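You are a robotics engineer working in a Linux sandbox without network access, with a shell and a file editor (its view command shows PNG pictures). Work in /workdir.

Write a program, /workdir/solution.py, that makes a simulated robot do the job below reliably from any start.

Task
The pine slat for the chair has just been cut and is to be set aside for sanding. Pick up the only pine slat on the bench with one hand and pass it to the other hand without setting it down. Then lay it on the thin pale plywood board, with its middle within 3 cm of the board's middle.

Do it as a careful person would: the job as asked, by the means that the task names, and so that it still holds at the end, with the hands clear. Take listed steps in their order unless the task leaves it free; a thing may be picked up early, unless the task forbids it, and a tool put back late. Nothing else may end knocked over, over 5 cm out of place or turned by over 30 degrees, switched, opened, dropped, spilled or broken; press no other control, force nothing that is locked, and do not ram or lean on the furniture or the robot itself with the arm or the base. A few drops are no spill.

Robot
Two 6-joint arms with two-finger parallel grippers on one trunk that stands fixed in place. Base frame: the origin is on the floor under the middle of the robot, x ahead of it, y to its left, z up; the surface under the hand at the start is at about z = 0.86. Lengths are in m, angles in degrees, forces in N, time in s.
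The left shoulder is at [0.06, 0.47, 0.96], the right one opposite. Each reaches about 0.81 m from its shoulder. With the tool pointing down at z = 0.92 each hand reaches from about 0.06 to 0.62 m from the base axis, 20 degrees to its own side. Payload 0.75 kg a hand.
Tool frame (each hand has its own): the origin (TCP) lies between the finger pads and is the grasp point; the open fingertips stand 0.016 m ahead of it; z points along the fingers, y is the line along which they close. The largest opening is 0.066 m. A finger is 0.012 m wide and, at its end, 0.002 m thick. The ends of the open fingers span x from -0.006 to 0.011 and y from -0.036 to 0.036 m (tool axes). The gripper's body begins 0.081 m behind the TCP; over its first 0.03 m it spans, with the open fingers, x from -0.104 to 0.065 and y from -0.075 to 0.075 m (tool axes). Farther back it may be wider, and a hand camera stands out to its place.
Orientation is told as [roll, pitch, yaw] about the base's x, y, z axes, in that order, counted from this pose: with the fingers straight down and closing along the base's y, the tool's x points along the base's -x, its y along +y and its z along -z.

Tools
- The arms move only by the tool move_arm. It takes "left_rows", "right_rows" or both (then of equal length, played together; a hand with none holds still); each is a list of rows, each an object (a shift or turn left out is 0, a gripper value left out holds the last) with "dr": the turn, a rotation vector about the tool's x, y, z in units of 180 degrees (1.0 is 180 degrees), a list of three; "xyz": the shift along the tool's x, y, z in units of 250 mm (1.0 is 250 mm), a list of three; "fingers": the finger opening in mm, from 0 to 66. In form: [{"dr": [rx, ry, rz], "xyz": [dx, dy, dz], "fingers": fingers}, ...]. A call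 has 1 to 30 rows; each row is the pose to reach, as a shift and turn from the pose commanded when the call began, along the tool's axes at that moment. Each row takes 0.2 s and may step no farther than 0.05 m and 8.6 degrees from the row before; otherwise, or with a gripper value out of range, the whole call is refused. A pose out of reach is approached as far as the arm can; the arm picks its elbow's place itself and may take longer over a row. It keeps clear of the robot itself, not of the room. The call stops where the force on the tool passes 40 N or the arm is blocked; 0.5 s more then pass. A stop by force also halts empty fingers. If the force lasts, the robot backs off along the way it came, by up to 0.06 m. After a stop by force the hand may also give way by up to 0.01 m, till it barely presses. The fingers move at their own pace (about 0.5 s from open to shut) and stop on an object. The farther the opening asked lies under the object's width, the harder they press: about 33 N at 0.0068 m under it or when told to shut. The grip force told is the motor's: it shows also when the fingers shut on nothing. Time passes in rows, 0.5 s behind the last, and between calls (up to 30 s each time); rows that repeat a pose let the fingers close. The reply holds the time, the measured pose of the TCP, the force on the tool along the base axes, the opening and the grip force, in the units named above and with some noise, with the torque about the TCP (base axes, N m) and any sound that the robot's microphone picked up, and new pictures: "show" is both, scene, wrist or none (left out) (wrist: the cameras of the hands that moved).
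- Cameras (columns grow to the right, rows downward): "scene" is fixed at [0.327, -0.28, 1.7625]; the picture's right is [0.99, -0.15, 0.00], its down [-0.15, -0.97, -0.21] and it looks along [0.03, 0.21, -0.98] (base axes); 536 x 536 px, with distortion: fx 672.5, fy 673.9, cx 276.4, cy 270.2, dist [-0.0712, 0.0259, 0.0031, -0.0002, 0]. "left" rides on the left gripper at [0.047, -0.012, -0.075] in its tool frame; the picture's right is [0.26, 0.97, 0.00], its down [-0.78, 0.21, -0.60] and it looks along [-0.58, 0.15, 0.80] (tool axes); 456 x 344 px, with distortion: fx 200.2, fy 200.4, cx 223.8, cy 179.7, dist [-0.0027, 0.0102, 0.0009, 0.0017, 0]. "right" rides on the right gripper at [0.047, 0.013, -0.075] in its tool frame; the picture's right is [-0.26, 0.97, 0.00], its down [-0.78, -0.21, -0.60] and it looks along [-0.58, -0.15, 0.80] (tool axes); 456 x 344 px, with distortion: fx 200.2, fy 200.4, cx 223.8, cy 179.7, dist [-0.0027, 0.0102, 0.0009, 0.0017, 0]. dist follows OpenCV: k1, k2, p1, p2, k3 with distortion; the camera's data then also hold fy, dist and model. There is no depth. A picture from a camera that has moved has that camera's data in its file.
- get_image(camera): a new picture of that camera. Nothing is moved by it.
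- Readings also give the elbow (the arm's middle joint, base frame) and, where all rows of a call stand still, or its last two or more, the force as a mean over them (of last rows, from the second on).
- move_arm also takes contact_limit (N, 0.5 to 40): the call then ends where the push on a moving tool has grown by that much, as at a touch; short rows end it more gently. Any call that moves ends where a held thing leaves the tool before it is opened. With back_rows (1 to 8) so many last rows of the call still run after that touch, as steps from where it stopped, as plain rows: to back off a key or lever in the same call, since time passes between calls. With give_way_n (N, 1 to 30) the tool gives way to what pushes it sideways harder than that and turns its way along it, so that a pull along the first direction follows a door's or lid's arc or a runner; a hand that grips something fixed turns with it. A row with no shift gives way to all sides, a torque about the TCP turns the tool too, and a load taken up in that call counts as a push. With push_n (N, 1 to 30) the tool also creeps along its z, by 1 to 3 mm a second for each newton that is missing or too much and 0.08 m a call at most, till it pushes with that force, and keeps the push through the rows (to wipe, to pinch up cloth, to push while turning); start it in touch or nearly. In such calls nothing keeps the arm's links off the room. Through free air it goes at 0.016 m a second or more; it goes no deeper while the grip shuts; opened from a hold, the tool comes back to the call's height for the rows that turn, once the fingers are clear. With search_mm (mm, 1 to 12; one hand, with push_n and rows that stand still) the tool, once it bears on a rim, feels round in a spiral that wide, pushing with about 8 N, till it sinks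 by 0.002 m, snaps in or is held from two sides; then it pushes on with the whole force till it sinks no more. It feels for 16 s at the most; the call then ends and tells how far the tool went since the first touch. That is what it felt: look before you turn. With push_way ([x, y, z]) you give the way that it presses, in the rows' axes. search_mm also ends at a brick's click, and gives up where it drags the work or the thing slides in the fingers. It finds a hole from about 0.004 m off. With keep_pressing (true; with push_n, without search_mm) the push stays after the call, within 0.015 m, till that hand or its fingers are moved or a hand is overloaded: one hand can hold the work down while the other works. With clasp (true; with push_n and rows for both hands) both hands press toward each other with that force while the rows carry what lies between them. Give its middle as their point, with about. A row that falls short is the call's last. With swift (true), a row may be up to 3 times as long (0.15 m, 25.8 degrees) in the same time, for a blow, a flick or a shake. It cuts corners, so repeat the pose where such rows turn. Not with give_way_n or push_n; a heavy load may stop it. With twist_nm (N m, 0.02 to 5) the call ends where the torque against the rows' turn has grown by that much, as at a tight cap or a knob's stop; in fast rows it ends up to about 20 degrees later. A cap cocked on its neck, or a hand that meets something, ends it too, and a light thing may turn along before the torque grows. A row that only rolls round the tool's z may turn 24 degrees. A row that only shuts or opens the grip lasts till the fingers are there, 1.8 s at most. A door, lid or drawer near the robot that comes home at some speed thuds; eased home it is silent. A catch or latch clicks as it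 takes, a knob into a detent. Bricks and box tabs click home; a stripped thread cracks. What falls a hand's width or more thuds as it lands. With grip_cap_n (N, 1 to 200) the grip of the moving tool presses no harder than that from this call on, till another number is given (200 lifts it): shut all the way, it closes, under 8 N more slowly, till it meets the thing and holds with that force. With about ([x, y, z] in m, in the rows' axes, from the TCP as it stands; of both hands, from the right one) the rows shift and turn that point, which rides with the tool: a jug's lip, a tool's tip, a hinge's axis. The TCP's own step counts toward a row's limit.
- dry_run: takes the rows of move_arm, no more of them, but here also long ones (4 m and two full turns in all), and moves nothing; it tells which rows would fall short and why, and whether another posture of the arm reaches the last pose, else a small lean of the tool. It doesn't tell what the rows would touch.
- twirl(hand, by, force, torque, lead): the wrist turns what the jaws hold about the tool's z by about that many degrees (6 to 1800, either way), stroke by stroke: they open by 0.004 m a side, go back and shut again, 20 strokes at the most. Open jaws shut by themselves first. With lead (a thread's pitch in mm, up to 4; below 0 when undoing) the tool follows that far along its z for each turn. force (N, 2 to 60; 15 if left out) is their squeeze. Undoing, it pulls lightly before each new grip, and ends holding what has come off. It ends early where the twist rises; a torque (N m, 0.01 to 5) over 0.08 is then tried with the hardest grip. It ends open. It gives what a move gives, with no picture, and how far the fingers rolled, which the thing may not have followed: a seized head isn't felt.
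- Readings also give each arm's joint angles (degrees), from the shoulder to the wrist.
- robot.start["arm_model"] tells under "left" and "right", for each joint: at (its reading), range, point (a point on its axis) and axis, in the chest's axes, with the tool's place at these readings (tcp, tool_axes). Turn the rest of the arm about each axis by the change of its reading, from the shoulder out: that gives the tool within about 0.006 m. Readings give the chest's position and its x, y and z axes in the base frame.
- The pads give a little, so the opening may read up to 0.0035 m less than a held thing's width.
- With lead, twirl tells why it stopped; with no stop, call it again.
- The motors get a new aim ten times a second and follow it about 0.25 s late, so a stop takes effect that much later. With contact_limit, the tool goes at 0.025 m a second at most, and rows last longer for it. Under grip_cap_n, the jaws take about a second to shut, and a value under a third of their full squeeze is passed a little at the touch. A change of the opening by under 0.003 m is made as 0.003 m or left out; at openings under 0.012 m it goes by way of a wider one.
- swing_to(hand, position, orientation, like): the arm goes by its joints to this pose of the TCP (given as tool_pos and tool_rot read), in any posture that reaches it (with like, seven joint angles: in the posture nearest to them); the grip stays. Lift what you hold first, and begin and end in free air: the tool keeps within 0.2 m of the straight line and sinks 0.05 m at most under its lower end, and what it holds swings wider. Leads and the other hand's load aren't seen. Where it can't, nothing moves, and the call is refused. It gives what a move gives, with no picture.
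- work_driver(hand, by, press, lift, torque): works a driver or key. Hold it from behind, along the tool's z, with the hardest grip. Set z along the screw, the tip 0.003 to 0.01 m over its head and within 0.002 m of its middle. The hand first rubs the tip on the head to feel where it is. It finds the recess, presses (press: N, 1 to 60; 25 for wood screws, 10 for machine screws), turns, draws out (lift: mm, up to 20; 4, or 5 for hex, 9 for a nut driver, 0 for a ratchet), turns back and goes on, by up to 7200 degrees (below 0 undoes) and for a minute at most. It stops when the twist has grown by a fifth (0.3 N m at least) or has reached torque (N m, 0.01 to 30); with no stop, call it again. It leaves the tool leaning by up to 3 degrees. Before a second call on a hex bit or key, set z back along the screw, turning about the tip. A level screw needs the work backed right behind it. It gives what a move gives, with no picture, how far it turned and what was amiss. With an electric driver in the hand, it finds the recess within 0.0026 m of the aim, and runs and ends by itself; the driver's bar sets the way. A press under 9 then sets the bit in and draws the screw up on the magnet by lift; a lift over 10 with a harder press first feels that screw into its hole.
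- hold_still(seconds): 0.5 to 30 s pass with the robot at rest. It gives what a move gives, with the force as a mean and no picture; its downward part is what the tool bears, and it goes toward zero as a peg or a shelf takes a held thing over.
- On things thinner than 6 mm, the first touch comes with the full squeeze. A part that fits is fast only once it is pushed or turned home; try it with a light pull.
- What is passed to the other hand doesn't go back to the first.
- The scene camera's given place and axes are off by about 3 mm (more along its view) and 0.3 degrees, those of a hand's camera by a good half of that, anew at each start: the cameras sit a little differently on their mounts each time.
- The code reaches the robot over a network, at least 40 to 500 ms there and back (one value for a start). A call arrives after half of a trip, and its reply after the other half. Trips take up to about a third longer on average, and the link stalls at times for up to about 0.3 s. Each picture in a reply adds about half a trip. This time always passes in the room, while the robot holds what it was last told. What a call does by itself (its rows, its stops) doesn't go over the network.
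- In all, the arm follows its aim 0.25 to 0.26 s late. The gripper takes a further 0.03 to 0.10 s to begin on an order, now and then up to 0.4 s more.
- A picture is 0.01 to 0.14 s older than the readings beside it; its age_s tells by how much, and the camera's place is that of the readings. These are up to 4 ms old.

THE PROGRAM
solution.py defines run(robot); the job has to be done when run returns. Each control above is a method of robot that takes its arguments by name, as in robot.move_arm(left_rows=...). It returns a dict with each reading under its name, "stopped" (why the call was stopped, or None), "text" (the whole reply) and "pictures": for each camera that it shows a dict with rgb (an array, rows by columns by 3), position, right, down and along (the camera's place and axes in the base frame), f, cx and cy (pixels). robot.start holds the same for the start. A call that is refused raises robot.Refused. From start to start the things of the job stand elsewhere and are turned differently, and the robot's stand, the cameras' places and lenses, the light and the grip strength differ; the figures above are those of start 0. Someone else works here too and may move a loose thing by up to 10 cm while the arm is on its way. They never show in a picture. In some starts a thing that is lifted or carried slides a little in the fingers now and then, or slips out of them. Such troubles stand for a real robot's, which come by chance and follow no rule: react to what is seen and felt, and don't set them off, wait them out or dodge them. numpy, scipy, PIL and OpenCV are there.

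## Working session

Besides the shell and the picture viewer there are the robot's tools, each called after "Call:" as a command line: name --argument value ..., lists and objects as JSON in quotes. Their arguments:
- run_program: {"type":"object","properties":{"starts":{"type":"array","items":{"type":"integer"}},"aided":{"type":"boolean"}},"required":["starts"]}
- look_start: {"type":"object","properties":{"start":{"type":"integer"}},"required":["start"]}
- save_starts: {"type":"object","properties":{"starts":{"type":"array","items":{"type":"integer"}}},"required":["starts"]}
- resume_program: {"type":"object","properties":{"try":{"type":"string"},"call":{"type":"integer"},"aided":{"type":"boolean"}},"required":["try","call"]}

Start 0 reads:
time_s: 0.0
left_tool_pos: [0.3348, 0.1152, 1.0189]
left_tool_rot: [1.0, 0.6, -0.1]
left_contact_force: [0.6, 0.1, -0.4]
left_ft_torque: [-0.02, 0.03, -0.01]
left_gripper_width: 0.0659
left_grip_force: 0.0
left_joint angles: [52.3, 18.8, 0.0, 72.4, -0.1, 90.0, 52.1]
left_elbow: [0.154, 0.3489, 1.225]
right_tool_pos: [0.3277, -0.1348, 1.0466]
right_tool_rot: [-0.4, 0.3, 0.2]
right_contact_force: [0.8, -0.5, 0.1]
right_ft_torque: [0.02, 0.05, 0.01]
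right_gripper_width: 0.0659
right_grip_force: 0.1
right_joint angles: [51.4, 14.2, 0.0, 73.9, 0.0, 92.5, 51.2]
right_elbow: [0.1421, -0.3671, 1.2359]
chest position: [-0.0, -0.0, 0.9599]
chest axes: [[1.0, -0.0002, 0.0], [0.0002, 1.0, 0.0], [0.0, 0.0, 1.0]]
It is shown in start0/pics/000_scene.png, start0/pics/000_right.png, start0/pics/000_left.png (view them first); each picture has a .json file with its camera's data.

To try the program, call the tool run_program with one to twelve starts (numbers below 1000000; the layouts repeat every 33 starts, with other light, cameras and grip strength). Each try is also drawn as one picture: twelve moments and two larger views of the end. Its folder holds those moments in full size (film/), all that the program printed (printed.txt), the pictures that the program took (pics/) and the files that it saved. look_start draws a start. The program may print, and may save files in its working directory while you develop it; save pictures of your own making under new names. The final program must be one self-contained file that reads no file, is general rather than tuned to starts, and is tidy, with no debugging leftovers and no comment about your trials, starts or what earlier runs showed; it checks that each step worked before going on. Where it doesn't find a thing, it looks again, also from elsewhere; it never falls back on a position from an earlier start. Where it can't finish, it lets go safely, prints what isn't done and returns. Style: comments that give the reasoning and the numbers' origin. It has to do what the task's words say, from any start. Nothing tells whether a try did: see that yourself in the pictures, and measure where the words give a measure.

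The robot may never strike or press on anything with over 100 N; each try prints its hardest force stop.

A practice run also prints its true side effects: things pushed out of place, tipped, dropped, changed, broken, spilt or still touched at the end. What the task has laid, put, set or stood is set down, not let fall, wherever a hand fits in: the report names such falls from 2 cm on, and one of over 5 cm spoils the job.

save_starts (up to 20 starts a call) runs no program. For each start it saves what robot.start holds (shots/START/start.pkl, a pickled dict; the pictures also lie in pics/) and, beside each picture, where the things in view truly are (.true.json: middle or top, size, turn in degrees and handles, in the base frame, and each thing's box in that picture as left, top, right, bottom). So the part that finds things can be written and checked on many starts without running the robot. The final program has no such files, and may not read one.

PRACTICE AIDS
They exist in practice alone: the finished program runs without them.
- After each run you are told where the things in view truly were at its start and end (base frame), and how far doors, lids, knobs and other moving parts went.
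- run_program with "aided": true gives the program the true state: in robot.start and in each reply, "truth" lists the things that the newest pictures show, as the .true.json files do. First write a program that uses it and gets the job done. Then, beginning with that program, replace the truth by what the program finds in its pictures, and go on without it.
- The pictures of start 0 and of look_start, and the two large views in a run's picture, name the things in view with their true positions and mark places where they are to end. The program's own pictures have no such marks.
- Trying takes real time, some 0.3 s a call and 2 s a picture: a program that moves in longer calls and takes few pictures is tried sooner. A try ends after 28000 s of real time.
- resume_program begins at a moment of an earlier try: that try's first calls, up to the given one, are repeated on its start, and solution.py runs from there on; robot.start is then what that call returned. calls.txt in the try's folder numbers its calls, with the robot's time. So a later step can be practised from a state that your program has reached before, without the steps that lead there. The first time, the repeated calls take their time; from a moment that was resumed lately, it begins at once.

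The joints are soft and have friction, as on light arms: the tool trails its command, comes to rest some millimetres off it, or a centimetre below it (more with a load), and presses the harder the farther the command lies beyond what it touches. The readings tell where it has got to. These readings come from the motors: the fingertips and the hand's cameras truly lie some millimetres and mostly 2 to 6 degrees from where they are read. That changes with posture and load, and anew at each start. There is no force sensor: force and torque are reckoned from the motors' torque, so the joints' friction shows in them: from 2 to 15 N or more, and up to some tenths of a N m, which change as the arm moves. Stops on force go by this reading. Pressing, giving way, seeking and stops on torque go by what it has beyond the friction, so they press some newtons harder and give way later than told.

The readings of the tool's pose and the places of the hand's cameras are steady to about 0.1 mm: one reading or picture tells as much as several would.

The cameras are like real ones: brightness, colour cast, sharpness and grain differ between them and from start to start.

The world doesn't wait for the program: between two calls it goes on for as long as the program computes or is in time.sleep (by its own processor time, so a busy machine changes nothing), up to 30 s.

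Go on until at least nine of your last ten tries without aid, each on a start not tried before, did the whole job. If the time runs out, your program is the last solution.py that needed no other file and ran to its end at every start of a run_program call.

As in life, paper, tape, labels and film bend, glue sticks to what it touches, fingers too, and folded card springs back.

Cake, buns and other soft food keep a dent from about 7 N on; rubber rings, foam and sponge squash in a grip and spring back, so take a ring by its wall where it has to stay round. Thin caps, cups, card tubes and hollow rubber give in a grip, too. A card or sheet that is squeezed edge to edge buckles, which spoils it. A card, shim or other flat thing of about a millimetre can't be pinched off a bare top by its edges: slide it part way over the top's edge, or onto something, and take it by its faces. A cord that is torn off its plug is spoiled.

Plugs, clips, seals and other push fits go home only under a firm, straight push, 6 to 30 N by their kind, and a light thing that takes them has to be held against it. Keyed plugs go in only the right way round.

```bash
cd /workdir; ls -laR . | head -50; cat start0/pics/*.json; nproc; python3 -c "import cv2, scipy, numpy; print(cv2.__version__, scipy.__version__, numpy.__version__)"; pip list 2>/dev/null
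```

```text
.:
total 16
drwxr-xr-x  4 agent agent 4096 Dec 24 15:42 .
drwxr-xr-x 22 root  root  4096 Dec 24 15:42 ..
drwxr-xr-x  2 agent agent 4096 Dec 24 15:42 pics
drwxr-xr-x  3 agent agent 4096 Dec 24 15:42 start0

./pics:
total 8
drwxr-xr-x 2 agent agent 4096 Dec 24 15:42 .
drwxr-xr-x 4 agent agent 4096 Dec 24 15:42 ..

./start0:
total 12
drwxr-xr-x 3 agent agent 4096 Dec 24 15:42 .
drwxr-xr-x 4 agent agent 4096 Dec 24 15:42 ..
drwxr-xr-x 2 agent agent 4096 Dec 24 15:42 pics

./start0/pics:
total 840
drwxr-xr-x 2 agent agent   4096 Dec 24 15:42 .
drwxr-xr-x 3 agent agent   4096 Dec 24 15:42 ..
-rw-r--r-- 1 agent agent    276 Jan  1  1970 000_left.json
-rw-r--r-- 1 agent agent 214791 Jan  1  1970 000_left.png
-rw-r--r-- 1 agent agent    275 Jan  1  1970 000_right.json
-rw-r--r-- 1 agent agent 185668 Jan  1  1970 000_right.png
-rw-r--r-- 1 agent agent    273 Jan  1  1970 000_scene.json
-rw-r--r-- 1 agent agent 430834 Jan  1  1970 000_scene.png
{"position": [0.2891, 0.1031, 1.0947], "right": [-0.2533, 0.9671, 0.0204], "down": [0.7834, 0.1927, 0.5909], "along": [0.5676, 0.1656, -0.8064], "f": 200.2, "cx": 223.8, "cy": 179.7, "fy": 200.4, "dist": [-0.0027, 0.0102, 0.0009, 0.0017, 0], "model": "radial", "age_s": 0.024}{"position": [0.2808, -0.1214, 1.1215], "right": [0.2533, 0.9673, -0.0075], "down": [0.78, -0.1997, 0.593], "along": [0.5722, -0.156, -0.8051], "f": 200.2, "cx": 223.8, "cy": 179.7, "fy": 200.4, "dist": [-0.0027, 0.0102, 0.0009, 0.0017, 0], "model": "radial", "age_s": 0.021}{"position": [0.327, -0.28, 1.7625], "right": [0.9881, -0.154, 0.0], "down": [-0.1505, -0.9658, -0.211], "along": [0.0325, 0.2085, -0.9775], "f": 672.5, "cx": 276.4, "cy": 270.2, "fy": 673.9, "dist": [-0.0712, 0.0259, 0.0031, -0.0002, 0], "model": "radial", "age_s": 0.097}2
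4.12.0 1.16.1 2.3.5
```

View /workdir/start0/pics/000_scene.png

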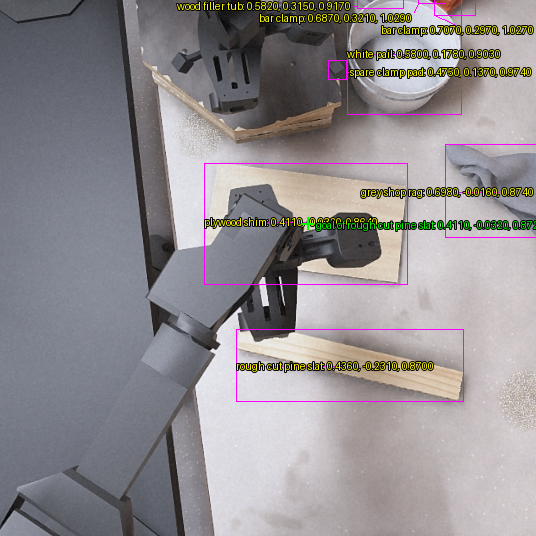

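View /workdir/start0/pics/000_right.png

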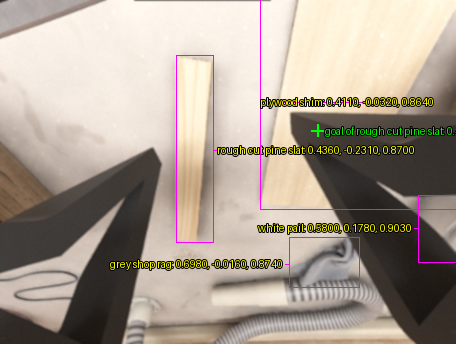

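View /workdir/start0/pics/000_left.png

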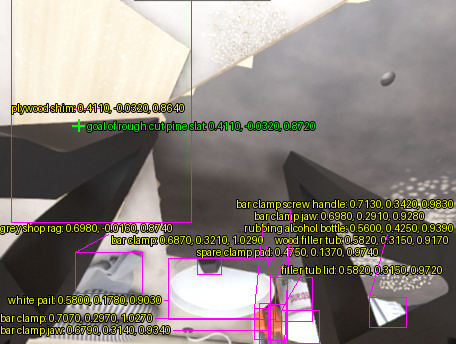

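Call:
save_starts --starts '[0,1,2,3,4,5,6,7,8,9,10,11,12,13,14,15,16,17,18,19]'

```text
shots/0: start.pkl, pics/000_scene.true.json, pics/000_right.true.json, pics/000_left.true.json
shots/1: start.pkl, pics/000_scene.true.json, pics/000_right.true.json, pics/000_left.true.json
shots/2: start.pkl, pics/000_scene.true.json, pics/000_right.true.json, pics/000_left.true.json
shots/3: start.pkl, pics/000_scene.true.json, pics/000_right.true.json, pics/000_left.true.json
shots/4: start.pkl, pics/000_scene.true.json, pics/000_right.true.json, pics/000_left.true.json
shots/5: start.pkl, pics/000_scene.true.json, pics/000_right.true.json, pics/000_left.true.json
shots/6: start.pkl, pics/000_scene.true.json, pics/000_right.true.json, pics/000_left.true.json
shots/7: start.pkl, pics/000_scene.true.json, pics/000_right.true.json, pics/000_left.true.json
shots/8: start.pkl, pics/000_scene.true.json, pics/000_right.true.json, pics/000_left.true.json
shots/9: start.pkl, pics/000_scene.true.json, pics/000_right.true.json, pics/000_left.true.json
shots/10: start.pkl, pics/000_scene.true.json, pics/000_right.true.json, pics/000_left.true.json
shots/11: start.pkl, pics/000_scene.true.json, pics/000_right.true.json, pics/000_left.true.json
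shots/12: start.pkl, pics/000_scene.true.json, pics/000_right.true.json, pics/000_left.true.json
shots/13: start.pkl, pics/000_scene.true.json, pics/000_right.true.json, pics/000_left.true.json
shots/14: start.pkl, pics/000_scene.true.json, pics/000_right.true.json, pics/000_left.true.json
shots/15: start.pkl, pics/000_scene.true.json, pics/000_right.true.json, pics/000_left.true.json
shots/16: start.pkl, pics/000_scene.true.json, pics/000_right.true.json, pics/000_left.true.json
shots/17: start.pkl, pics/000_scene.true.json, pics/000_right.true.json, pics/000_left.true.json
shots/18: start.pkl, pics/000_scene.true.json, pics/000_right.true.json, pics/000_left.true.json
shots/19: start.pkl, pics/000_scene.true.json, pics/000_right.true.json, pics/000_left.true.json
```

```bash
cd /workdir; ls shots/0 shots/0/pics; cat shots/0/pics/000_scene.true.json; python3 -c "
import pickle
d=pickle.load(open('shots/0/start.pkl','rb'))
for k,v in d.items():
    if k=='pictures':
        for c,p in v.items(): print(c,{a:(b if a!='rgb' else b.shape) for a,b in p.items()})
    else: print(k,':',v)
"
```

```text
shots/0:
pics
start.pkl

shots/0/pics:
000_left.json
000_left.png
000_left.true.json
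000_right.json
000_right.png
000_right.true.json
000_scene.json
000_scene.png
000_scene.true.json
{"time_s": 0.0, "things": [{"name": "rough cut pine slat", "centre": [0.436, -0.231, 0.87], "size": [0.3, 0.038, 0.02], "yaw": -22.0, "tilt": 0, "foot_top_z": [0.86, 0.88], "box": [236, 329, 463, 401]}, {"name": "plywood shim", "centre": [0.411, -0.032, 0.864], "size": [0.14, 0.27, 0.009], "yaw": 74.0, "tilt": 0, "foot_top_z": [0.86, 0.869], "box": [204, 163, 407, 284]}, {"name": "spare clamp pad", "centre": [0.475, 0.137, 0.974], "size": [0.022, 0.016, 0.008], "yaw": -65.0, "tilt": 0, "foot_top_z": [0.97, 0.977], "box": [328, 60, 346, 79]}, {"name": "white pail", "centre": [0.58, 0.178, 0.903], "size": [0.154, 0.15, 0.086], "yaw": -90.0, "tilt": 0, "foot_top_z": [0.86, 0.946], "box": [347, -6, 461, 114]}, {"name": "filler tub lid", "centre": [0.582, 0.315, 0.972], "size": [0.088, 0.088, 0.01], "yaw": -60.0, "tilt": 0, "foot_top_z": [0.967, 0.977]}, {"name": "wood filler tub", "centre": [0.582, 0.315, 0.917], "size": [0.08, 0.08, 0.113], "yaw": -60.0, "tilt": 0, "foot_top_z": [0.86, 0.973], "box": [357, -10, 403, 8]}, {"name": "rubbing alcohol bottle", "centre": [0.56, 0.425, 0.939], "size": [0.064, 0.064, 0.158], "yaw": -55.0, "tilt": 0, "foot_top_z": [0.86, 1.018]}, {"name": "bar clamp", "centre": [0.687, 0.321, 1.029], "size": [0.096, 0.027, 0.338], "yaw": 39.0, "tilt": 0, "foot_top_z": [0.86, 1.198], "box": [418, -10, 445, 3]}, {"name": "bar clamp jaw", "centre": [0.679, 0.314, 0.934], "handles": [[0.665, 0.303, 0.933]], "moves": "slides", "axis": [0.0, 0.0, 1.0], "now": -0.0006, "shut_open": [-0.016, 0.227]}, {"name": "bar clamp", "centre": [0.707, 0.297, 1.027], "size": [0.096, 0.027, 0.335], "yaw": 35.0, "tilt": 0, "foot_top_z": [0.86, 1.195], "box": [434, -10, 475, 15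]}, {"name": "grey shop rag", "centre": [0.698, -0.016, 0.874], "corners": [[0.774, 0.018, 0.872], [0.624, 0.045, 0.88], [0.63, 0.024, 0.871], [0.735, -0.102, 0.861]], "top_z": 0.896, "own_corners": [[0.624, 0.045, 0.88], [0.677, -0.015, 0.861], [0.735, -0.102, 0.861], [0.774, 0.018, 0.872]], "lies_open": 0.4, "box": [445, 144, 554, 237]}, {"name": "bar clamp jaw", "centre": [0.698, 0.291, 0.928], "handles": [[0.684, 0.281, 0.927]], "moves": "slides", "axis": [0.0, 0.0, 1.0], "now": -0.0006, "shut_open": [-0.01, 0.23]}, {"name": "bar clamp screw handle", "centre": [0.713, 0.342, 0.983], "handles": [[0.713, 0.342, 0.995]], "moves": "turns", "axis": [0.0, 0.0, -1.0], "pivot": [0.713, 0.342, 0.975], "now": 0.0, "shut_open": [-180.0, 1440.0]}]}stopped : None
text : time_s: 0.0
left_tool_pos: [0.3348, 0.1152, 1.0189]
left_tool_rot: [1.0, 0.6, -0.1]
left_contact_force: [0.6, 0.1, -0.4]
left_ft_torque: [-0.02, 0.03, -0.01]
left_gripper_width: 0.0659
left_grip_force: 0.0
left_joint angles: [52.3, 18.8, 0.0, 72.4, -0.1, 90.0, 52.1]
left_elbow: [0.154, 0.3489, 1.225]
right_tool_pos: [0.3277, -0.1348, 1.0466]
right_tool_rot: [-0.4, 0.3, 0.2]
right_contact_force: [0.8, -0.5, 0.1]
right_ft_torque: [0.02, 0.05, 0.01]
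right_gripper_width: 0.0659
right_grip_force: 0.1
right_joint angles: [51.4, 14.2, 0.0, 73.9, 0.0, 92.5, 51.2]
right_elbow: [0.1421, -0.3671, 1.2359]
chest position: [-0.0, -0.0, 0.9599]
chest axes: [[1.0, -0.0002, 0.0], [0.0002, 1.0, 0.0], [0.0, 0.0, 1.0]]
time_s : 0.0
left_tool_pos : [0.3348, 0.1152, 1.0189]
left_tool_rot : [1.0, 0.6, -0.1]
left_contact_force : [0.6, 0.1, -0.4]
left_ft_torque : [-0.02, 0.03, -0.01]
left_gripper_width : 0.0659
left_grip_force : 0.0
left_joint angles : [52.3, 18.8, 0.0, 72.4, -0.1, 90.0, 52.1]
left_elbow : [0.154, 0.3489, 1.225]
right_tool_pos : [0.3277, -0.1348, 1.0466]
right_tool_rot : [-0.4, 0.3, 0.2]
right_contact_force : [0.8, -0.5, 0.1]
right_ft_torque : [0.02, 0.05, 0.01]
right_gripper_width : 0.0659
right_grip_force : 0.1
right_joint angles : [51.4, 14.2, 0.0, 73.9, 0.0, 92.5, 51.2]
right_elbow : [0.1421, -0.3671, 1.2359]
chest position : [-0.0, -0.0, 0.9599]
chest axes : [[1.0, -0.0002, 0.0], [0.0002, 1.0, 0.0], [0.0, 0.0, 1.0]]
scene {'position': array([ 0.327 , -0.28  ,  1.7625]), 'right': array([ 0.9881, -0.154 ,  0.    ]), 'down': array([-0.1505, -0.9658, -0.211 ]), 'along': array([ 0.0325,  0.2085, -0.9775]), 'f': 672.5, 'cx': 276.4, 'cy': 270.2, 'fy': 673.9, 'dist': array([-0.0712,  0.0259,  0.0031, -0.0002,  0.    ]), 'model': 'radial', 'age_s': 0.097, 'rgb': (536, 536, 3)}
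right {'position': array([ 0.2808, -0.1214,  1.1215]), 'right': array([ 0.2533,  0.9673, -0.0075]), 'down': array([ 0.78  , -0.1997,  0.593 ]), 'along': array([ 0.5722, -0.156 , -0.8051]), 'f': 200.2, 'cx': 223.8, 'cy': 179.7, 'fy': 200.4, 'dist': array([-0.0027,  0.0102,  0.0009,  0.0017,  0.    ]), 'model': 'radial', 'age_s': 0.021, 'rgb': (344, 456, 3)}
left {'position': array([0.2891, 0.1031, 1.0947]), 'right': array([-0.2533,  0.9671,  0.0204]), 'down': array([0.7834, 0.1927, 0.5909]), 'along': array([ 0.5676,  0.1656, -0.8064]), 'f': 200.2, 'cx': 223.8, 'cy': 179.7, 'fy': 200.4, 'dist': array([-0.0027,  0.0102,  0.0009,  0.0017,  0.    ]), 'model': 'radial', 'age_s': 0.024, 'rgb': (344, 456, 3)}
arm_model : {'left': {'at': [52.25, 18.77, 0.0, 72.41, -0.06, 90.03, 52.08], 'range': [[-175.0, 175.0], [-104.0, 70.0], [0.0, 0.0], [2.0, 178.0], [-175.0, 175.0], [-105.0, 126.0], [-175.0, 175.0]], 'point': [[0.06, 0.47, -0.048], [0.06, 0.47, 0.0], [0.06, 0.47, 0.0], [0.1536, 0.3491, 0.2649], [0.276, 0.191, 0.2608], [0.3372, 0.1119, 0.2587], [0.336, 0.1137, 0.154]], 'axis': [[0.0, 0.0, -1.0], [0.7907, 0.6122, 0.0], [0.0, 0.0, 0.0], [0.7907, 0.6122, 0.0], [-0.612, 0.7906, 0.0206], [0.7907, 0.6122, 0.0011], [0.012, -0.0173, 0.9998]], 'slides': [False, False, False, False, False, False, False], 'tcp': [0.3349, 0.1154, 0.059], 'tool_axes': [[-0.9999, 0.0022, 0.0112], [0.0024, 0.9998, 0.0173], [-0.0112, 0.0173, -0.9998]]}, 'right': {'at': [51.41, 14.18, 0.0, 73.9, 0.05, 92.47, 51.2], 'range': [[-175.0, 175.0], [-104.0, 70.0], [0.0, 0.0], [2.0, 178.0], [-175.0, 175.0], [-105.0, 126.0], [-175.0, 175.0]], 'point': [[0.06, -0.47, -0.0481], [0.06, -0.47, 0.0], [0.06, -0.47, 0.0], [0.1418, -0.3674, 0.2763], [0.2665, -0.2112, 0.283], [0.3288, -0.1331, 0.2864], [0.3282, -0.1338, 0.1816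]], 'axis': [[0.0, 0.0, 1.0], [-0.7817, 0.6237, 0.0], [0.0, 0.0, 0.0], [-0.7817, 0.6237, 0.0], [0.6234, 0.7812, 0.0336], [-0.7817, 0.6237, 0.0008], [-0.0066, -0.007, -1.0]], 'slides': [False, False, False, False, False, False, False], 'tcp': [0.3276, -0.1345, 0.0866], 'tool_axes': [[-1.0, -0.0029, 0.0058], [-0.0029, 1.0, -0.0069], [-0.0058, -0.0069, -1.0]]}}
```

Call:
save_starts --starts '[20,21,22,23,24,25,26,27,28,29,30,31,32,33,34,35,36,37,38,39]'

```text
shots/20: start.pkl, pics/000_scene.true.json, pics/000_right.true.json, pics/000_left.true.json
shots/21: start.pkl, pics/000_scene.true.json, pics/000_right.true.json, pics/000_left.true.json
shots/22: start.pkl, pics/000_scene.true.json, pics/000_right.true.json, pics/000_left.true.json
shots/23: start.pkl, pics/000_scene.true.json, pics/000_right.true.json, pics/000_left.true.json
shots/24: start.pkl, pics/000_scene.true.json, pics/000_right.true.json, pics/000_left.true.json
shots/25: start.pkl, pics/000_scene.true.json, pics/000_right.true.json, pics/000_left.true.json
shots/26: start.pkl, pics/000_scene.true.json, pics/000_right.true.json, pics/000_left.true.json
shots/27: start.pkl, pics/000_scene.true.json, pics/000_right.true.json, pics/000_left.true.json
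shots/28: start.pkl, pics/000_scene.true.json, pics/000_right.true.json, pics/000_left.true.json
shots/29: start.pkl, pics/000_scene.true.json, pics/000_right.true.json, pics/000_left.true.json
shots/30: start.pkl, pics/000_scene.true.json, pics/000_right.true.json, pics/000_left.true.json
shots/31: start.pkl, pics/000_scene.true.json, pics/000_right.true.json, pics/000_left.true.json
shots/32: start.pkl, pics/000_scene.true.json, pics/000_right.true.json, pics/000_left.true.json
shots/33: start.pkl, pics/000_scene.true.json, pics/000_right.true.json, pics/000_left.true.json
shots/34: start.pkl, pics/000_scene.true.json, pics/000_right.true.json, pics/000_left.true.json
shots/35: start.pkl, pics/000_scene.true.json, pics/000_right.true.json, pics/000_left.true.json
shots/36: start.pkl, pics/000_scene.true.json, pics/000_right.true.json, pics/000_left.true.json
shots/37: start.pkl, pics/000_scene.true.json, pics/000_right.true.json, pics/000_left.true.json
shots/38: start.pkl, pics/000_scene.true.json, pics/000_right.true.json, pics/000_left.true.json
shots/39: start.pkl, pics/000_scene.true.json, pics/000_right.true.json, pics/000_left.true.json
```

```bash
cd /workdir; mkdir -p dev; cat > dev/summ.py <<'E'
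import pickle, json, numpy as np, cv2
ims=[]
for s in range(40):
    d=pickle.load(open(f'shots/{s}/start.pkl','rb'))
    t=json.load(open(f'shots/{s}/pics/000_scene.true.json'))['things']
    sl=[x for x in t if 'slat' in x['name']]
    pl=[x for x in t if 'plywood' in x['name']]
    print(s,[(x['name'],x['centre'],x['size'],x['yaw'],x['foot_top_z']) for x in sl+pl], d['pictures']['scene']['position'], d['pictures']['scene']['rgb'].shape, d['pictures']['scene']['f'], d['left_tool_pos'], d['right_tool_pos'], d['chest position'])
    im=d['pictures']['scene']['rgb'][...,::-1].copy()
    im=cv2.resize(im,(480,480))
    cv2.putText(im,str(s),(5,25),0,0.9,(0,0,255),2)
    ims.append(im)
for k in range(4):
    g=ims[k*12:k*12+12]
    while len(g)<12: g.append(np.zeros_like(ims[0]))
    cv2.imwrite(f'dev/m{k}.png',np.vstack([np.hstack(g[i*4:i*4+4]) for i in range(3)]))
E
python3 dev/summ.py
```

```text
0 [('rough cut pine slat', [0.436, -0.231, 0.87], [0.3, 0.038, 0.02], -22.0, [0.86, 0.88]), ('plywood shim', [0.411, -0.032, 0.864], [0.14, 0.27, 0.009], 74.0, [0.86, 0.869])] [ 0.327  -0.28    1.7625] (536, 536, 3) 672.5 [0.3348, 0.1152, 1.0189] [0.3277, -0.1348, 1.0466] [-0.0, -0.0, 0.9599]
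1 [('rough cut pine slat', [0.434, -0.173, 0.87], [0.3, 0.038, 0.02], -22.0, [0.86, 0.88]), ('plywood shim', [0.463, 0.053, 0.864], [0.14, 0.27, 0.009], 104.0, [0.86, 0.869])] [ 0.6447 -0.1946  1.7111] (536, 536, 3) 570.1 [0.3099, 0.1724, 1.0879] [0.3414, -0.0921, 1.0188] [-0.0001, 0.0, 0.96]
2 [('rough cut pine slat', [0.684, -0.247, 0.87], [0.3, 0.038, 0.02], -22.0, [0.86, 0.88]), ('plywood shim', [0.516, 0.033, 0.864], [0.14, 0.27, 0.009], 96.0, [0.86, 0.869])] [ 0.7931 -0.6248  1.8973] (536, 536, 3) 680.7 [0.2699, 0.1061, 1.0619] [0.42, -0.7633, 1.0111] [0.0002, -0.0, 0.96]
3 [('rough cut pine slat', [0.529, -0.238, 0.87], [0.3, 0.038, 0.02], -22.0, [0.86, 0.88]), ('plywood shim', [0.488, 0.039, 0.864], [0.14, 0.27, 0.009], -91.0, [0.86, 0.869])] [ 0.3276 -0.1671  1.895 ] (536, 536, 3) 641.5 [0.3199, 0.1514, 1.0207] [0.3448, -0.6945, 1.0088] [0.0, 0.0, 0.96]
4 [('rough cut pine slat', [0.497, -0.22, 0.87], [0.3, 0.038, 0.02], -22.0, [0.86, 0.88]), ('plywood shim', [0.517, -0.025, 0.864], [0.14, 0.27, 0.009], -105.0, [0.86, 0.869])] [ 0.6953 -0.113   1.7375] (536, 536, 3) 649.7 [0.3293, 0.1309, 1.02] [0.3733, -0.1899, 1.0202] [-0.0001, 0.0, 0.9601]
5 [('rough cut pine slat', [0.572, -0.22, 0.87], [0.3, 0.038, 0.02], -22.0, [0.86, 0.88]), ('plywood shim', [0.506, 0.018, 0.864], [0.14, 0.27, 0.009], -119.0, [0.86, 0.869])] [ 0.5698 -0.2343  1.9291] (536, 536, 3) 672.5 [0.273, 0.0988, 1.0584] [0.3362, -0.7085, 1.0636] [0.0001, -0.0, 0.9601]
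6 [('rough cut pine slat', [0.6, -0.153, 0.87], [0.3, 0.038, 0.02], -22.0, [0.86, 0.88]), ('plywood shim', [0.461, 0.109, 0.864], [0.14, 0.27, 0.009], 88.0, [0.86, 0.869])] [ 0.7416 -0.2958  1.9101] (536, 536, 3) 424.0 [0.2865, 0.2081, 1.1405] [0.3776, -0.6498, 1.0766] [-0.0, 0.0, 0.9599]
7 [('rough cut pine slat', [0.461, -0.144, 0.87], [0.3, 0.038, 0.02], -22.0, [0.86, 0.88]), ('plywood shim', [0.465, 0.037, 0.864], [0.14, 0.27, 0.009], -98.0, [0.86, 0.869])] [0.6737 0.1008 1.7405] (536, 536, 3) 644.7 [0.4065, 0.2373, 1.0196] [0.342, -0.0928, 1.0398] [0.0002, 0.0001, 0.96]
8 [('rough cut pine slat', [0.549, -0.227, 0.87], [0.3, 0.038, 0.02], -22.0, [0.86, 0.88]), ('plywood shim', [0.364, -0.014, 0.864], [0.14, 0.27, 0.009], -79.0, [0.86, 0.869])] [ 0.6185 -0.3123  1.8857] (536, 536, 3) 409.3 [0.3228, 0.1463, 1.0197] [0.3177, -0.7286, 1.0767] [-0.0, -0.0001, 0.9601]
9 [('rough cut pine slat', [0.478, -0.208, 0.87], [0.3, 0.038, 0.02], -22.0, [0.86, 0.88]), ('plywood shim', [0.455, -0.005, 0.864], [0.14, 0.27, 0.009], 107.0, [0.86, 0.869])] [ 0.631  -0.2982  1.8899] (536, 536, 3) 433.6 [0.274, 0.0956, 1.0937] [0.3237, -0.7194, 1.0088] [-0.0001, -0.0001, 0.96]
10 [('rough cut pine slat', [0.462, -0.18, 0.87], [0.3, 0.038, 0.02], -22.0, [0.86, 0.88]), ('plywood shim', [0.367, 0.071, 0.864], [0.14, 0.27, 0.009], 92.0, [0.86, 0.869])] [0.6701 0.0171 1.7756] (536, 536, 3) 643.5 [0.347, 0.2335, 1.0509] [0.3453, -0.0774, 1.019] [-0.0001, -0.0002, 0.96]
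11 [('rough cut pine slat', [0.545, -0.223, 0.87], [0.3, 0.038, 0.02], -22.0, [0.86, 0.88]), ('plywood shim', [0.371, -0.001, 0.864], [0.14, 0.27, 0.009], 101.0, [0.86, 0.869])] [ 0.6936 -0.5016  1.8429] (536, 536, 3) 500.4 [0.3285, 0.1314, 1.0202] [0.3252, -0.7174, 1.0079] [0.0, -0.0, 0.96]
12 [('rough cut pine slat', [0.573, -0.135, 0.87], [0.3, 0.038, 0.02], -22.0, [0.86, 0.88]), ('plywood shim', [0.554, 0.112, 0.864], [0.14, 0.27, 0.009], -90.0, [0.86, 0.869])] [ 0.9048 -0.3426  2.226 ] (536, 536, 3) 596.5 [0.3032, 0.1836, 1.0941] [0.3711, -0.6601, 1.0713] [-0.0001, 0.0002, 0.96]
13 [('rough cut pine slat', [0.536, -0.109, 0.87], [0.3, 0.038, 0.02], -22.0, [0.86, 0.88]), ('plywood shim', [0.554, 0.062, 0.864], [0.14, 0.27, 0.009], -90.0, [0.86, 0.869])] [ 0.9042 -0.2205  2.222 ] (536, 536, 3) 578.0 [0.3596, 0.214, 1.0193] [0.3516, -0.6855, 1.0113] [0.0, 0.0, 0.9598]
14 [('rough cut pine slat', [0.663, -0.235, 0.87], [0.3, 0.038, 0.02], -22.0, [0.86, 0.88]), ('plywood shim', [0.46, 0.019, 0.864], [0.14, 0.27, 0.009], 81.0, [0.86, 0.869])] [ 0.6688 -0.2129  1.9494] (536, 536, 3) 357.8 [0.3054, 0.1794, 1.1272] [0.3353, -0.7056, 1.0071] [0.0, 0.0, 0.96]
15 [('rough cut pine slat', [0.497, -0.229, 0.87], [0.3, 0.038, 0.02], -22.0, [0.86, 0.88]), ('plywood shim', [0.501, -0.005, 0.864], [0.14, 0.27, 0.009], -79.0, [0.86, 0.869])] [ 0.1011 -0.2605  2.0588] (536, 536, 3) 680.7 [0.3379, 0.1049, 1.0415] [0.3662, -0.2019, 1.0204] [0.0, 0.0001, 0.9599]
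16 [('rough cut pine slat', [0.468, -0.104, 0.87], [0.3, 0.038, 0.02], -22.0, [0.86, 0.88]), ('plywood shim', [0.454, 0.062, 0.864], [0.14, 0.27, 0.009], -90.0, [0.86, 0.869])] [0.6038 0.0779 1.7556] (536, 536, 3) 677.6 [0.3512, 0.2283, 1.0692] [0.3416, -0.0923, 1.0183] [-0.0001, -0.0002, 0.9599]
17 [('rough cut pine slat', [0.585, -0.259, 0.87], [0.3, 0.038, 0.02], -22.0, [0.86, 0.88]), ('plywood shim', [0.466, -0.058, 0.864], [0.14, 0.27, 0.009], -91.0, [0.86, 0.869])] [ 0.6304 -0.4731  1.8997] (536, 536, 3) 461.8 [0.3434, 0.0863, 1.0185] [0.2946, -0.7488, 1.0548] [0.0, 0.0, 0.96]
18 [('rough cut pine slat', [0.544, -0.096, 0.87], [0.3, 0.038, 0.02], -22.0, [0.86, 0.88]), ('plywood shim', [0.554, 0.112, 0.864], [0.14, 0.27, 0.009], -90.0, [0.86, 0.869])] [ 0.7524 -0.2577  1.8976] (536, 536, 3) 428.2 [0.3825, 0.2344, 1.0197] [0.3694, -0.6594, 1.0051] [-0.0001, 0.0001, 0.9601]
19 [('rough cut pine slat', [0.58, -0.124, 0.87], [0.3, 0.038, 0.02], -22.0, [0.86, 0.88]), ('plywood shim', [0.465, 0.053, 0.864], [0.14, 0.27, 0.009], -88.0, [0.86, 0.869])] [ 0.7027 -0.2062  1.8856] (536, 536, 3) 392.6 [0.2647, 0.1178, 1.0934] [0.3531, -0.6852, 1.0313] [0.0, -0.0, 0.96]
20 [('rough cut pine slat', [0.596, -0.264, 0.87], [0.3, 0.038, 0.02], -22.0, [0.86, 0.88]), ('plywood shim', [0.504, 0.062, 0.864], [0.14, 0.27, 0.009], -90.0, [0.86, 0.869])] [ 0.5616 -0.3124  1.9331] (536, 536, 3) 585.1 [0.311, 0.1701, 1.0922] [0.3551, -0.6831, 1.0379] [0.0001, -0.0001, 0.96]
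21 [('rough cut pine slat', [0.526, -0.227, 0.87], [0.3, 0.038, 0.02], -22.0, [0.86, 0.88]), ('plywood shim', [0.416, 0.007, 0.864], [0.14, 0.27, 0.009], 119.0, [0.86, 0.869])] [ 0.7803 -0.2252  1.857 ] (536, 536, 3) 416.8 [0.3674, 0.2002, 1.0204] [0.3304, -0.7123, 1.0091] [-0.0, -0.0001, 0.96]
22 [('rough cut pine slat', [0.425, -0.225, 0.87], [0.3, 0.038, 0.02], -22.0, [0.86, 0.88]), ('plywood shim', [0.451, -0.028, 0.864], [0.14, 0.27, 0.009], 74.0, [0.86, 0.869])] [ 0.0594 -0.1923  2.0509] (536, 536, 3) 680.7 [0.3389, 0.1021, 1.0192] [0.325, -0.1409, 1.0205] [-0.0001, 0.0001, 0.9601]
23 [('rough cut pine slat', [0.559, -0.177, 0.87], [0.3, 0.038, 0.02], -22.0, [0.86, 0.88]), ('plywood shim', [0.481, -0.012, 0.864], [0.14, 0.27, 0.009], -93.0, [0.86, 0.869])] [ 0.6804 -0.3541  1.8842] (536, 536, 3) 446.6 [0.3325, 0.1222, 1.0192] [0.3187, -0.7236, 1.0087] [-0.0001, -0.0, 0.9599]
24 [('rough cut pine slat', [0.53, -0.159, 0.87], [0.3, 0.038, 0.02], -22.0, [0.86, 0.88]), ('plywood shim', [0.414, 0.065, 0.864], [0.14, 0.27, 0.009], -114.0, [0.86, 0.869])] [ 0.355  -0.234   1.9436] (536, 536, 3) 668.7 [0.3002, 0.1879, 1.0956] [0.3609, -0.6729, 1.0057] [-0.0001, 0.0001, 0.9601]
25 [('rough cut pine slat', [0.47, -0.166, 0.87], [0.3, 0.038, 0.02], -22.0, [0.86, 0.88]), ('plywood shim', [0.413, 0.015, 0.864], [0.14, 0.27, 0.009], -93.0, [0.86, 0.869])] [ 0.6124 -0.1087  1.7481] (536, 536, 3) 558.7 [0.267, 0.1139, 1.0638] [0.2762, -0.0888, 1.0931] [0.0001, -0.0, 0.9598]
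26 [('rough cut pine slat', [0.599, -0.216, 0.87], [0.3, 0.038, 0.02], -22.0, [0.86, 0.88]), ('plywood shim', [0.535, 0.005, 0.864], [0.14, 0.27, 0.009], -124.0, [0.86, 0.869])] [ 0.8553 -0.2164  1.8785] (536, 536, 3) 444.5 [0.3201, 0.1527, 1.0202] [0.3285, -0.714, 1.0072] [-0.0001, -0.0001, 0.96]
27 [('rough cut pine slat', [0.455, -0.208, 0.87], [0.3, 0.038, 0.02], -22.0, [0.86, 0.88]), ('plywood shim', [0.488, 0.017, 0.864], [0.14, 0.27, 0.009], 82.0, [0.86, 0.869])] [ 0.5011 -0.279   1.7324] (536, 536, 3) 635.1 [0.3217, 0.1489, 1.0199] [0.3397, -0.1006, 1.0412] [0.0001, 0.0, 0.9601]
28 [('rough cut pine slat', [0.52, -0.265, 0.87], [0.3, 0.038, 0.02], -22.0, [0.86, 0.88]), ('plywood shim', [0.476, -0.022, 0.864], [0.14, 0.27, 0.009], -107.0, [0.86, 0.869])] [ 0.6007 -0.2311  1.9097] (536, 536, 3) 420.8 [0.3251, 0.1413, 1.0203] [0.3154, -0.7293, 1.0454] [-0.0001, -0.0001, 0.9599]
29 [('rough cut pine slat', [0.515, -0.163, 0.87], [0.3, 0.038, 0.02], -22.0, [0.86, 0.88]), ('plywood shim', [0.499, 0.014, 0.864], [0.14, 0.27, 0.009], 88.0, [0.86, 0.869])] [ 0.7519 -0.3272  2.0424] (536, 536, 3) 680.7 [0.3334, 0.1188, 1.0191] [0.2792, -0.0795, 1.0701] [0.0, 0.0, 0.96]
30 [('rough cut pine slat', [0.694, -0.2, 0.87], [0.3, 0.038, 0.02], -22.0, [0.86, 0.88]), ('plywood shim', [0.438, 0.057, 0.864], [0.14, 0.27, 0.009], 99.0, [0.86, 0.869])] [ 0.6557 -0.268   1.9378] (536, 536, 3) 405.9 [0.3523, 0.2263, 1.0711] [0.3555, -0.6804, 1.0078] [0.0002, 0.0, 0.96]
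31 [('rough cut pine slat', [0.459, -0.195, 0.87], [0.3, 0.038, 0.02], -22.0, [0.86, 0.88]), ('plywood shim', [0.444, 0.038, 0.864], [0.14, 0.27, 0.009], 81.0, [0.86, 0.869])] [ 0.4962 -0.118   1.8939] (536, 536, 3) 653.1 [0.3163, 0.1593, 1.092] [0.3472, -0.6948, 1.062] [0.0001, -0.0, 0.9601]
32 [('rough cut pine slat', [0.579, -0.199, 0.87], [0.3, 0.038, 0.02], -22.0, [0.86, 0.88]), ('plywood shim', [0.43, 0.032, 0.864], [0.14, 0.27, 0.009], 100.0, [0.86, 0.869])] [ 0.4967 -0.179   1.9197] (536, 536, 3) 598.7 [0.3281, 0.1341, 1.0583] [0.3436, -0.696, 1.0072] [0.0001, -0.0, 0.9602]
33 [('rough cut pine slat', [0.436, -0.231, 0.87], [0.3, 0.038, 0.02], -22.0, [0.86, 0.88]), ('plywood shim', [0.411, -0.032, 0.864], [0.14, 0.27, 0.009], 74.0, [0.86, 0.869])] [0.587  0.0449 1.7387] (536, 536, 3) 616.7 [0.3407, 0.098, 1.0188] [0.3062, -0.178, 1.0926] [-0.0, 0.0, 0.96]
34 [('rough cut pine slat', [0.434, -0.173, 0.87], [0.3, 0.038, 0.02], -22.0, [0.86, 0.88]), ('plywood shim', [0.463, 0.053, 0.864], [0.14, 0.27, 0.009], 104.0, [0.86, 0.869])] [ 0.7475 -0.2015  1.849 ] (536, 536, 3) 416.0 [0.3133, 0.1644, 1.0906] [0.3522, -0.6854, 1.0129] [0.0001, -0.0001, 0.96]
35 [('rough cut pine slat', [0.684, -0.247, 0.87], [0.3, 0.038, 0.02], -22.0, [0.86, 0.88]), ('plywood shim', [0.516, 0.033, 0.864], [0.14, 0.27, 0.009], 96.0, [0.86, 0.869])] [ 0.6541 -0.0956  1.9556] (536, 536, 3) 568.7 [0.3175, 0.1571, 1.0787] [0.4203, -0.7637, 1.0119] [-0.0, -0.0001, 0.9598]
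36 [('rough cut pine slat', [0.529, -0.238, 0.87], [0.3, 0.038, 0.02], -22.0, [0.86, 0.88]), ('plywood shim', [0.488, 0.039, 0.864], [0.14, 0.27, 0.009], -91.0, [0.86, 0.869])] [ 0.8729 -0.4739  2.1697] (536, 536, 3) 624.4 [0.3218, 0.1483, 1.0204] [0.3459, -0.6954, 1.05] [0.0001, -0.0001, 0.96]
37 [('rough cut pine slat', [0.497, -0.22, 0.87], [0.3, 0.038, 0.02], -22.0, [0.86, 0.88]), ('plywood shim', [0.517, -0.025, 0.864], [0.14, 0.27, 0.009], -105.0, [0.86, 0.869])] [ 0.7971 -0.4616  1.8667] (536, 536, 3) 476.0 [0.2616, 0.1254, 1.0735] [0.3133, -0.7299, 1.009] [-0.0, -0.0, 0.96]
38 [('rough cut pine slat', [0.572, -0.22, 0.87], [0.3, 0.038, 0.02], -22.0, [0.86, 0.88]), ('plywood shim', [0.506, 0.018, 0.864], [0.14, 0.27, 0.009], -119.0, [0.86, 0.869])] [ 0.6724 -0.3386  1.9244] (536, 536, 3) 640.1 [0.3602, 0.213, 1.0206] [0.3348, -0.7072, 1.0072] [0.0001, 0.0, 0.9599]
39 [('rough cut pine slat', [0.6, -0.153, 0.87], [0.3, 0.038, 0.02], -22.0, [0.86, 0.88]), ('plywood shim', [0.461, 0.109, 0.864], [0.14, 0.27, 0.009], 88.0, [0.86, 0.869])] [ 0.7097 -0.145   1.8844] (536, 536, 3) 404.0 [0.356, 0.22, 1.0407] [0.3762, -0.6491, 1.0294] [0.0001, -0.0, 0.9599]
```

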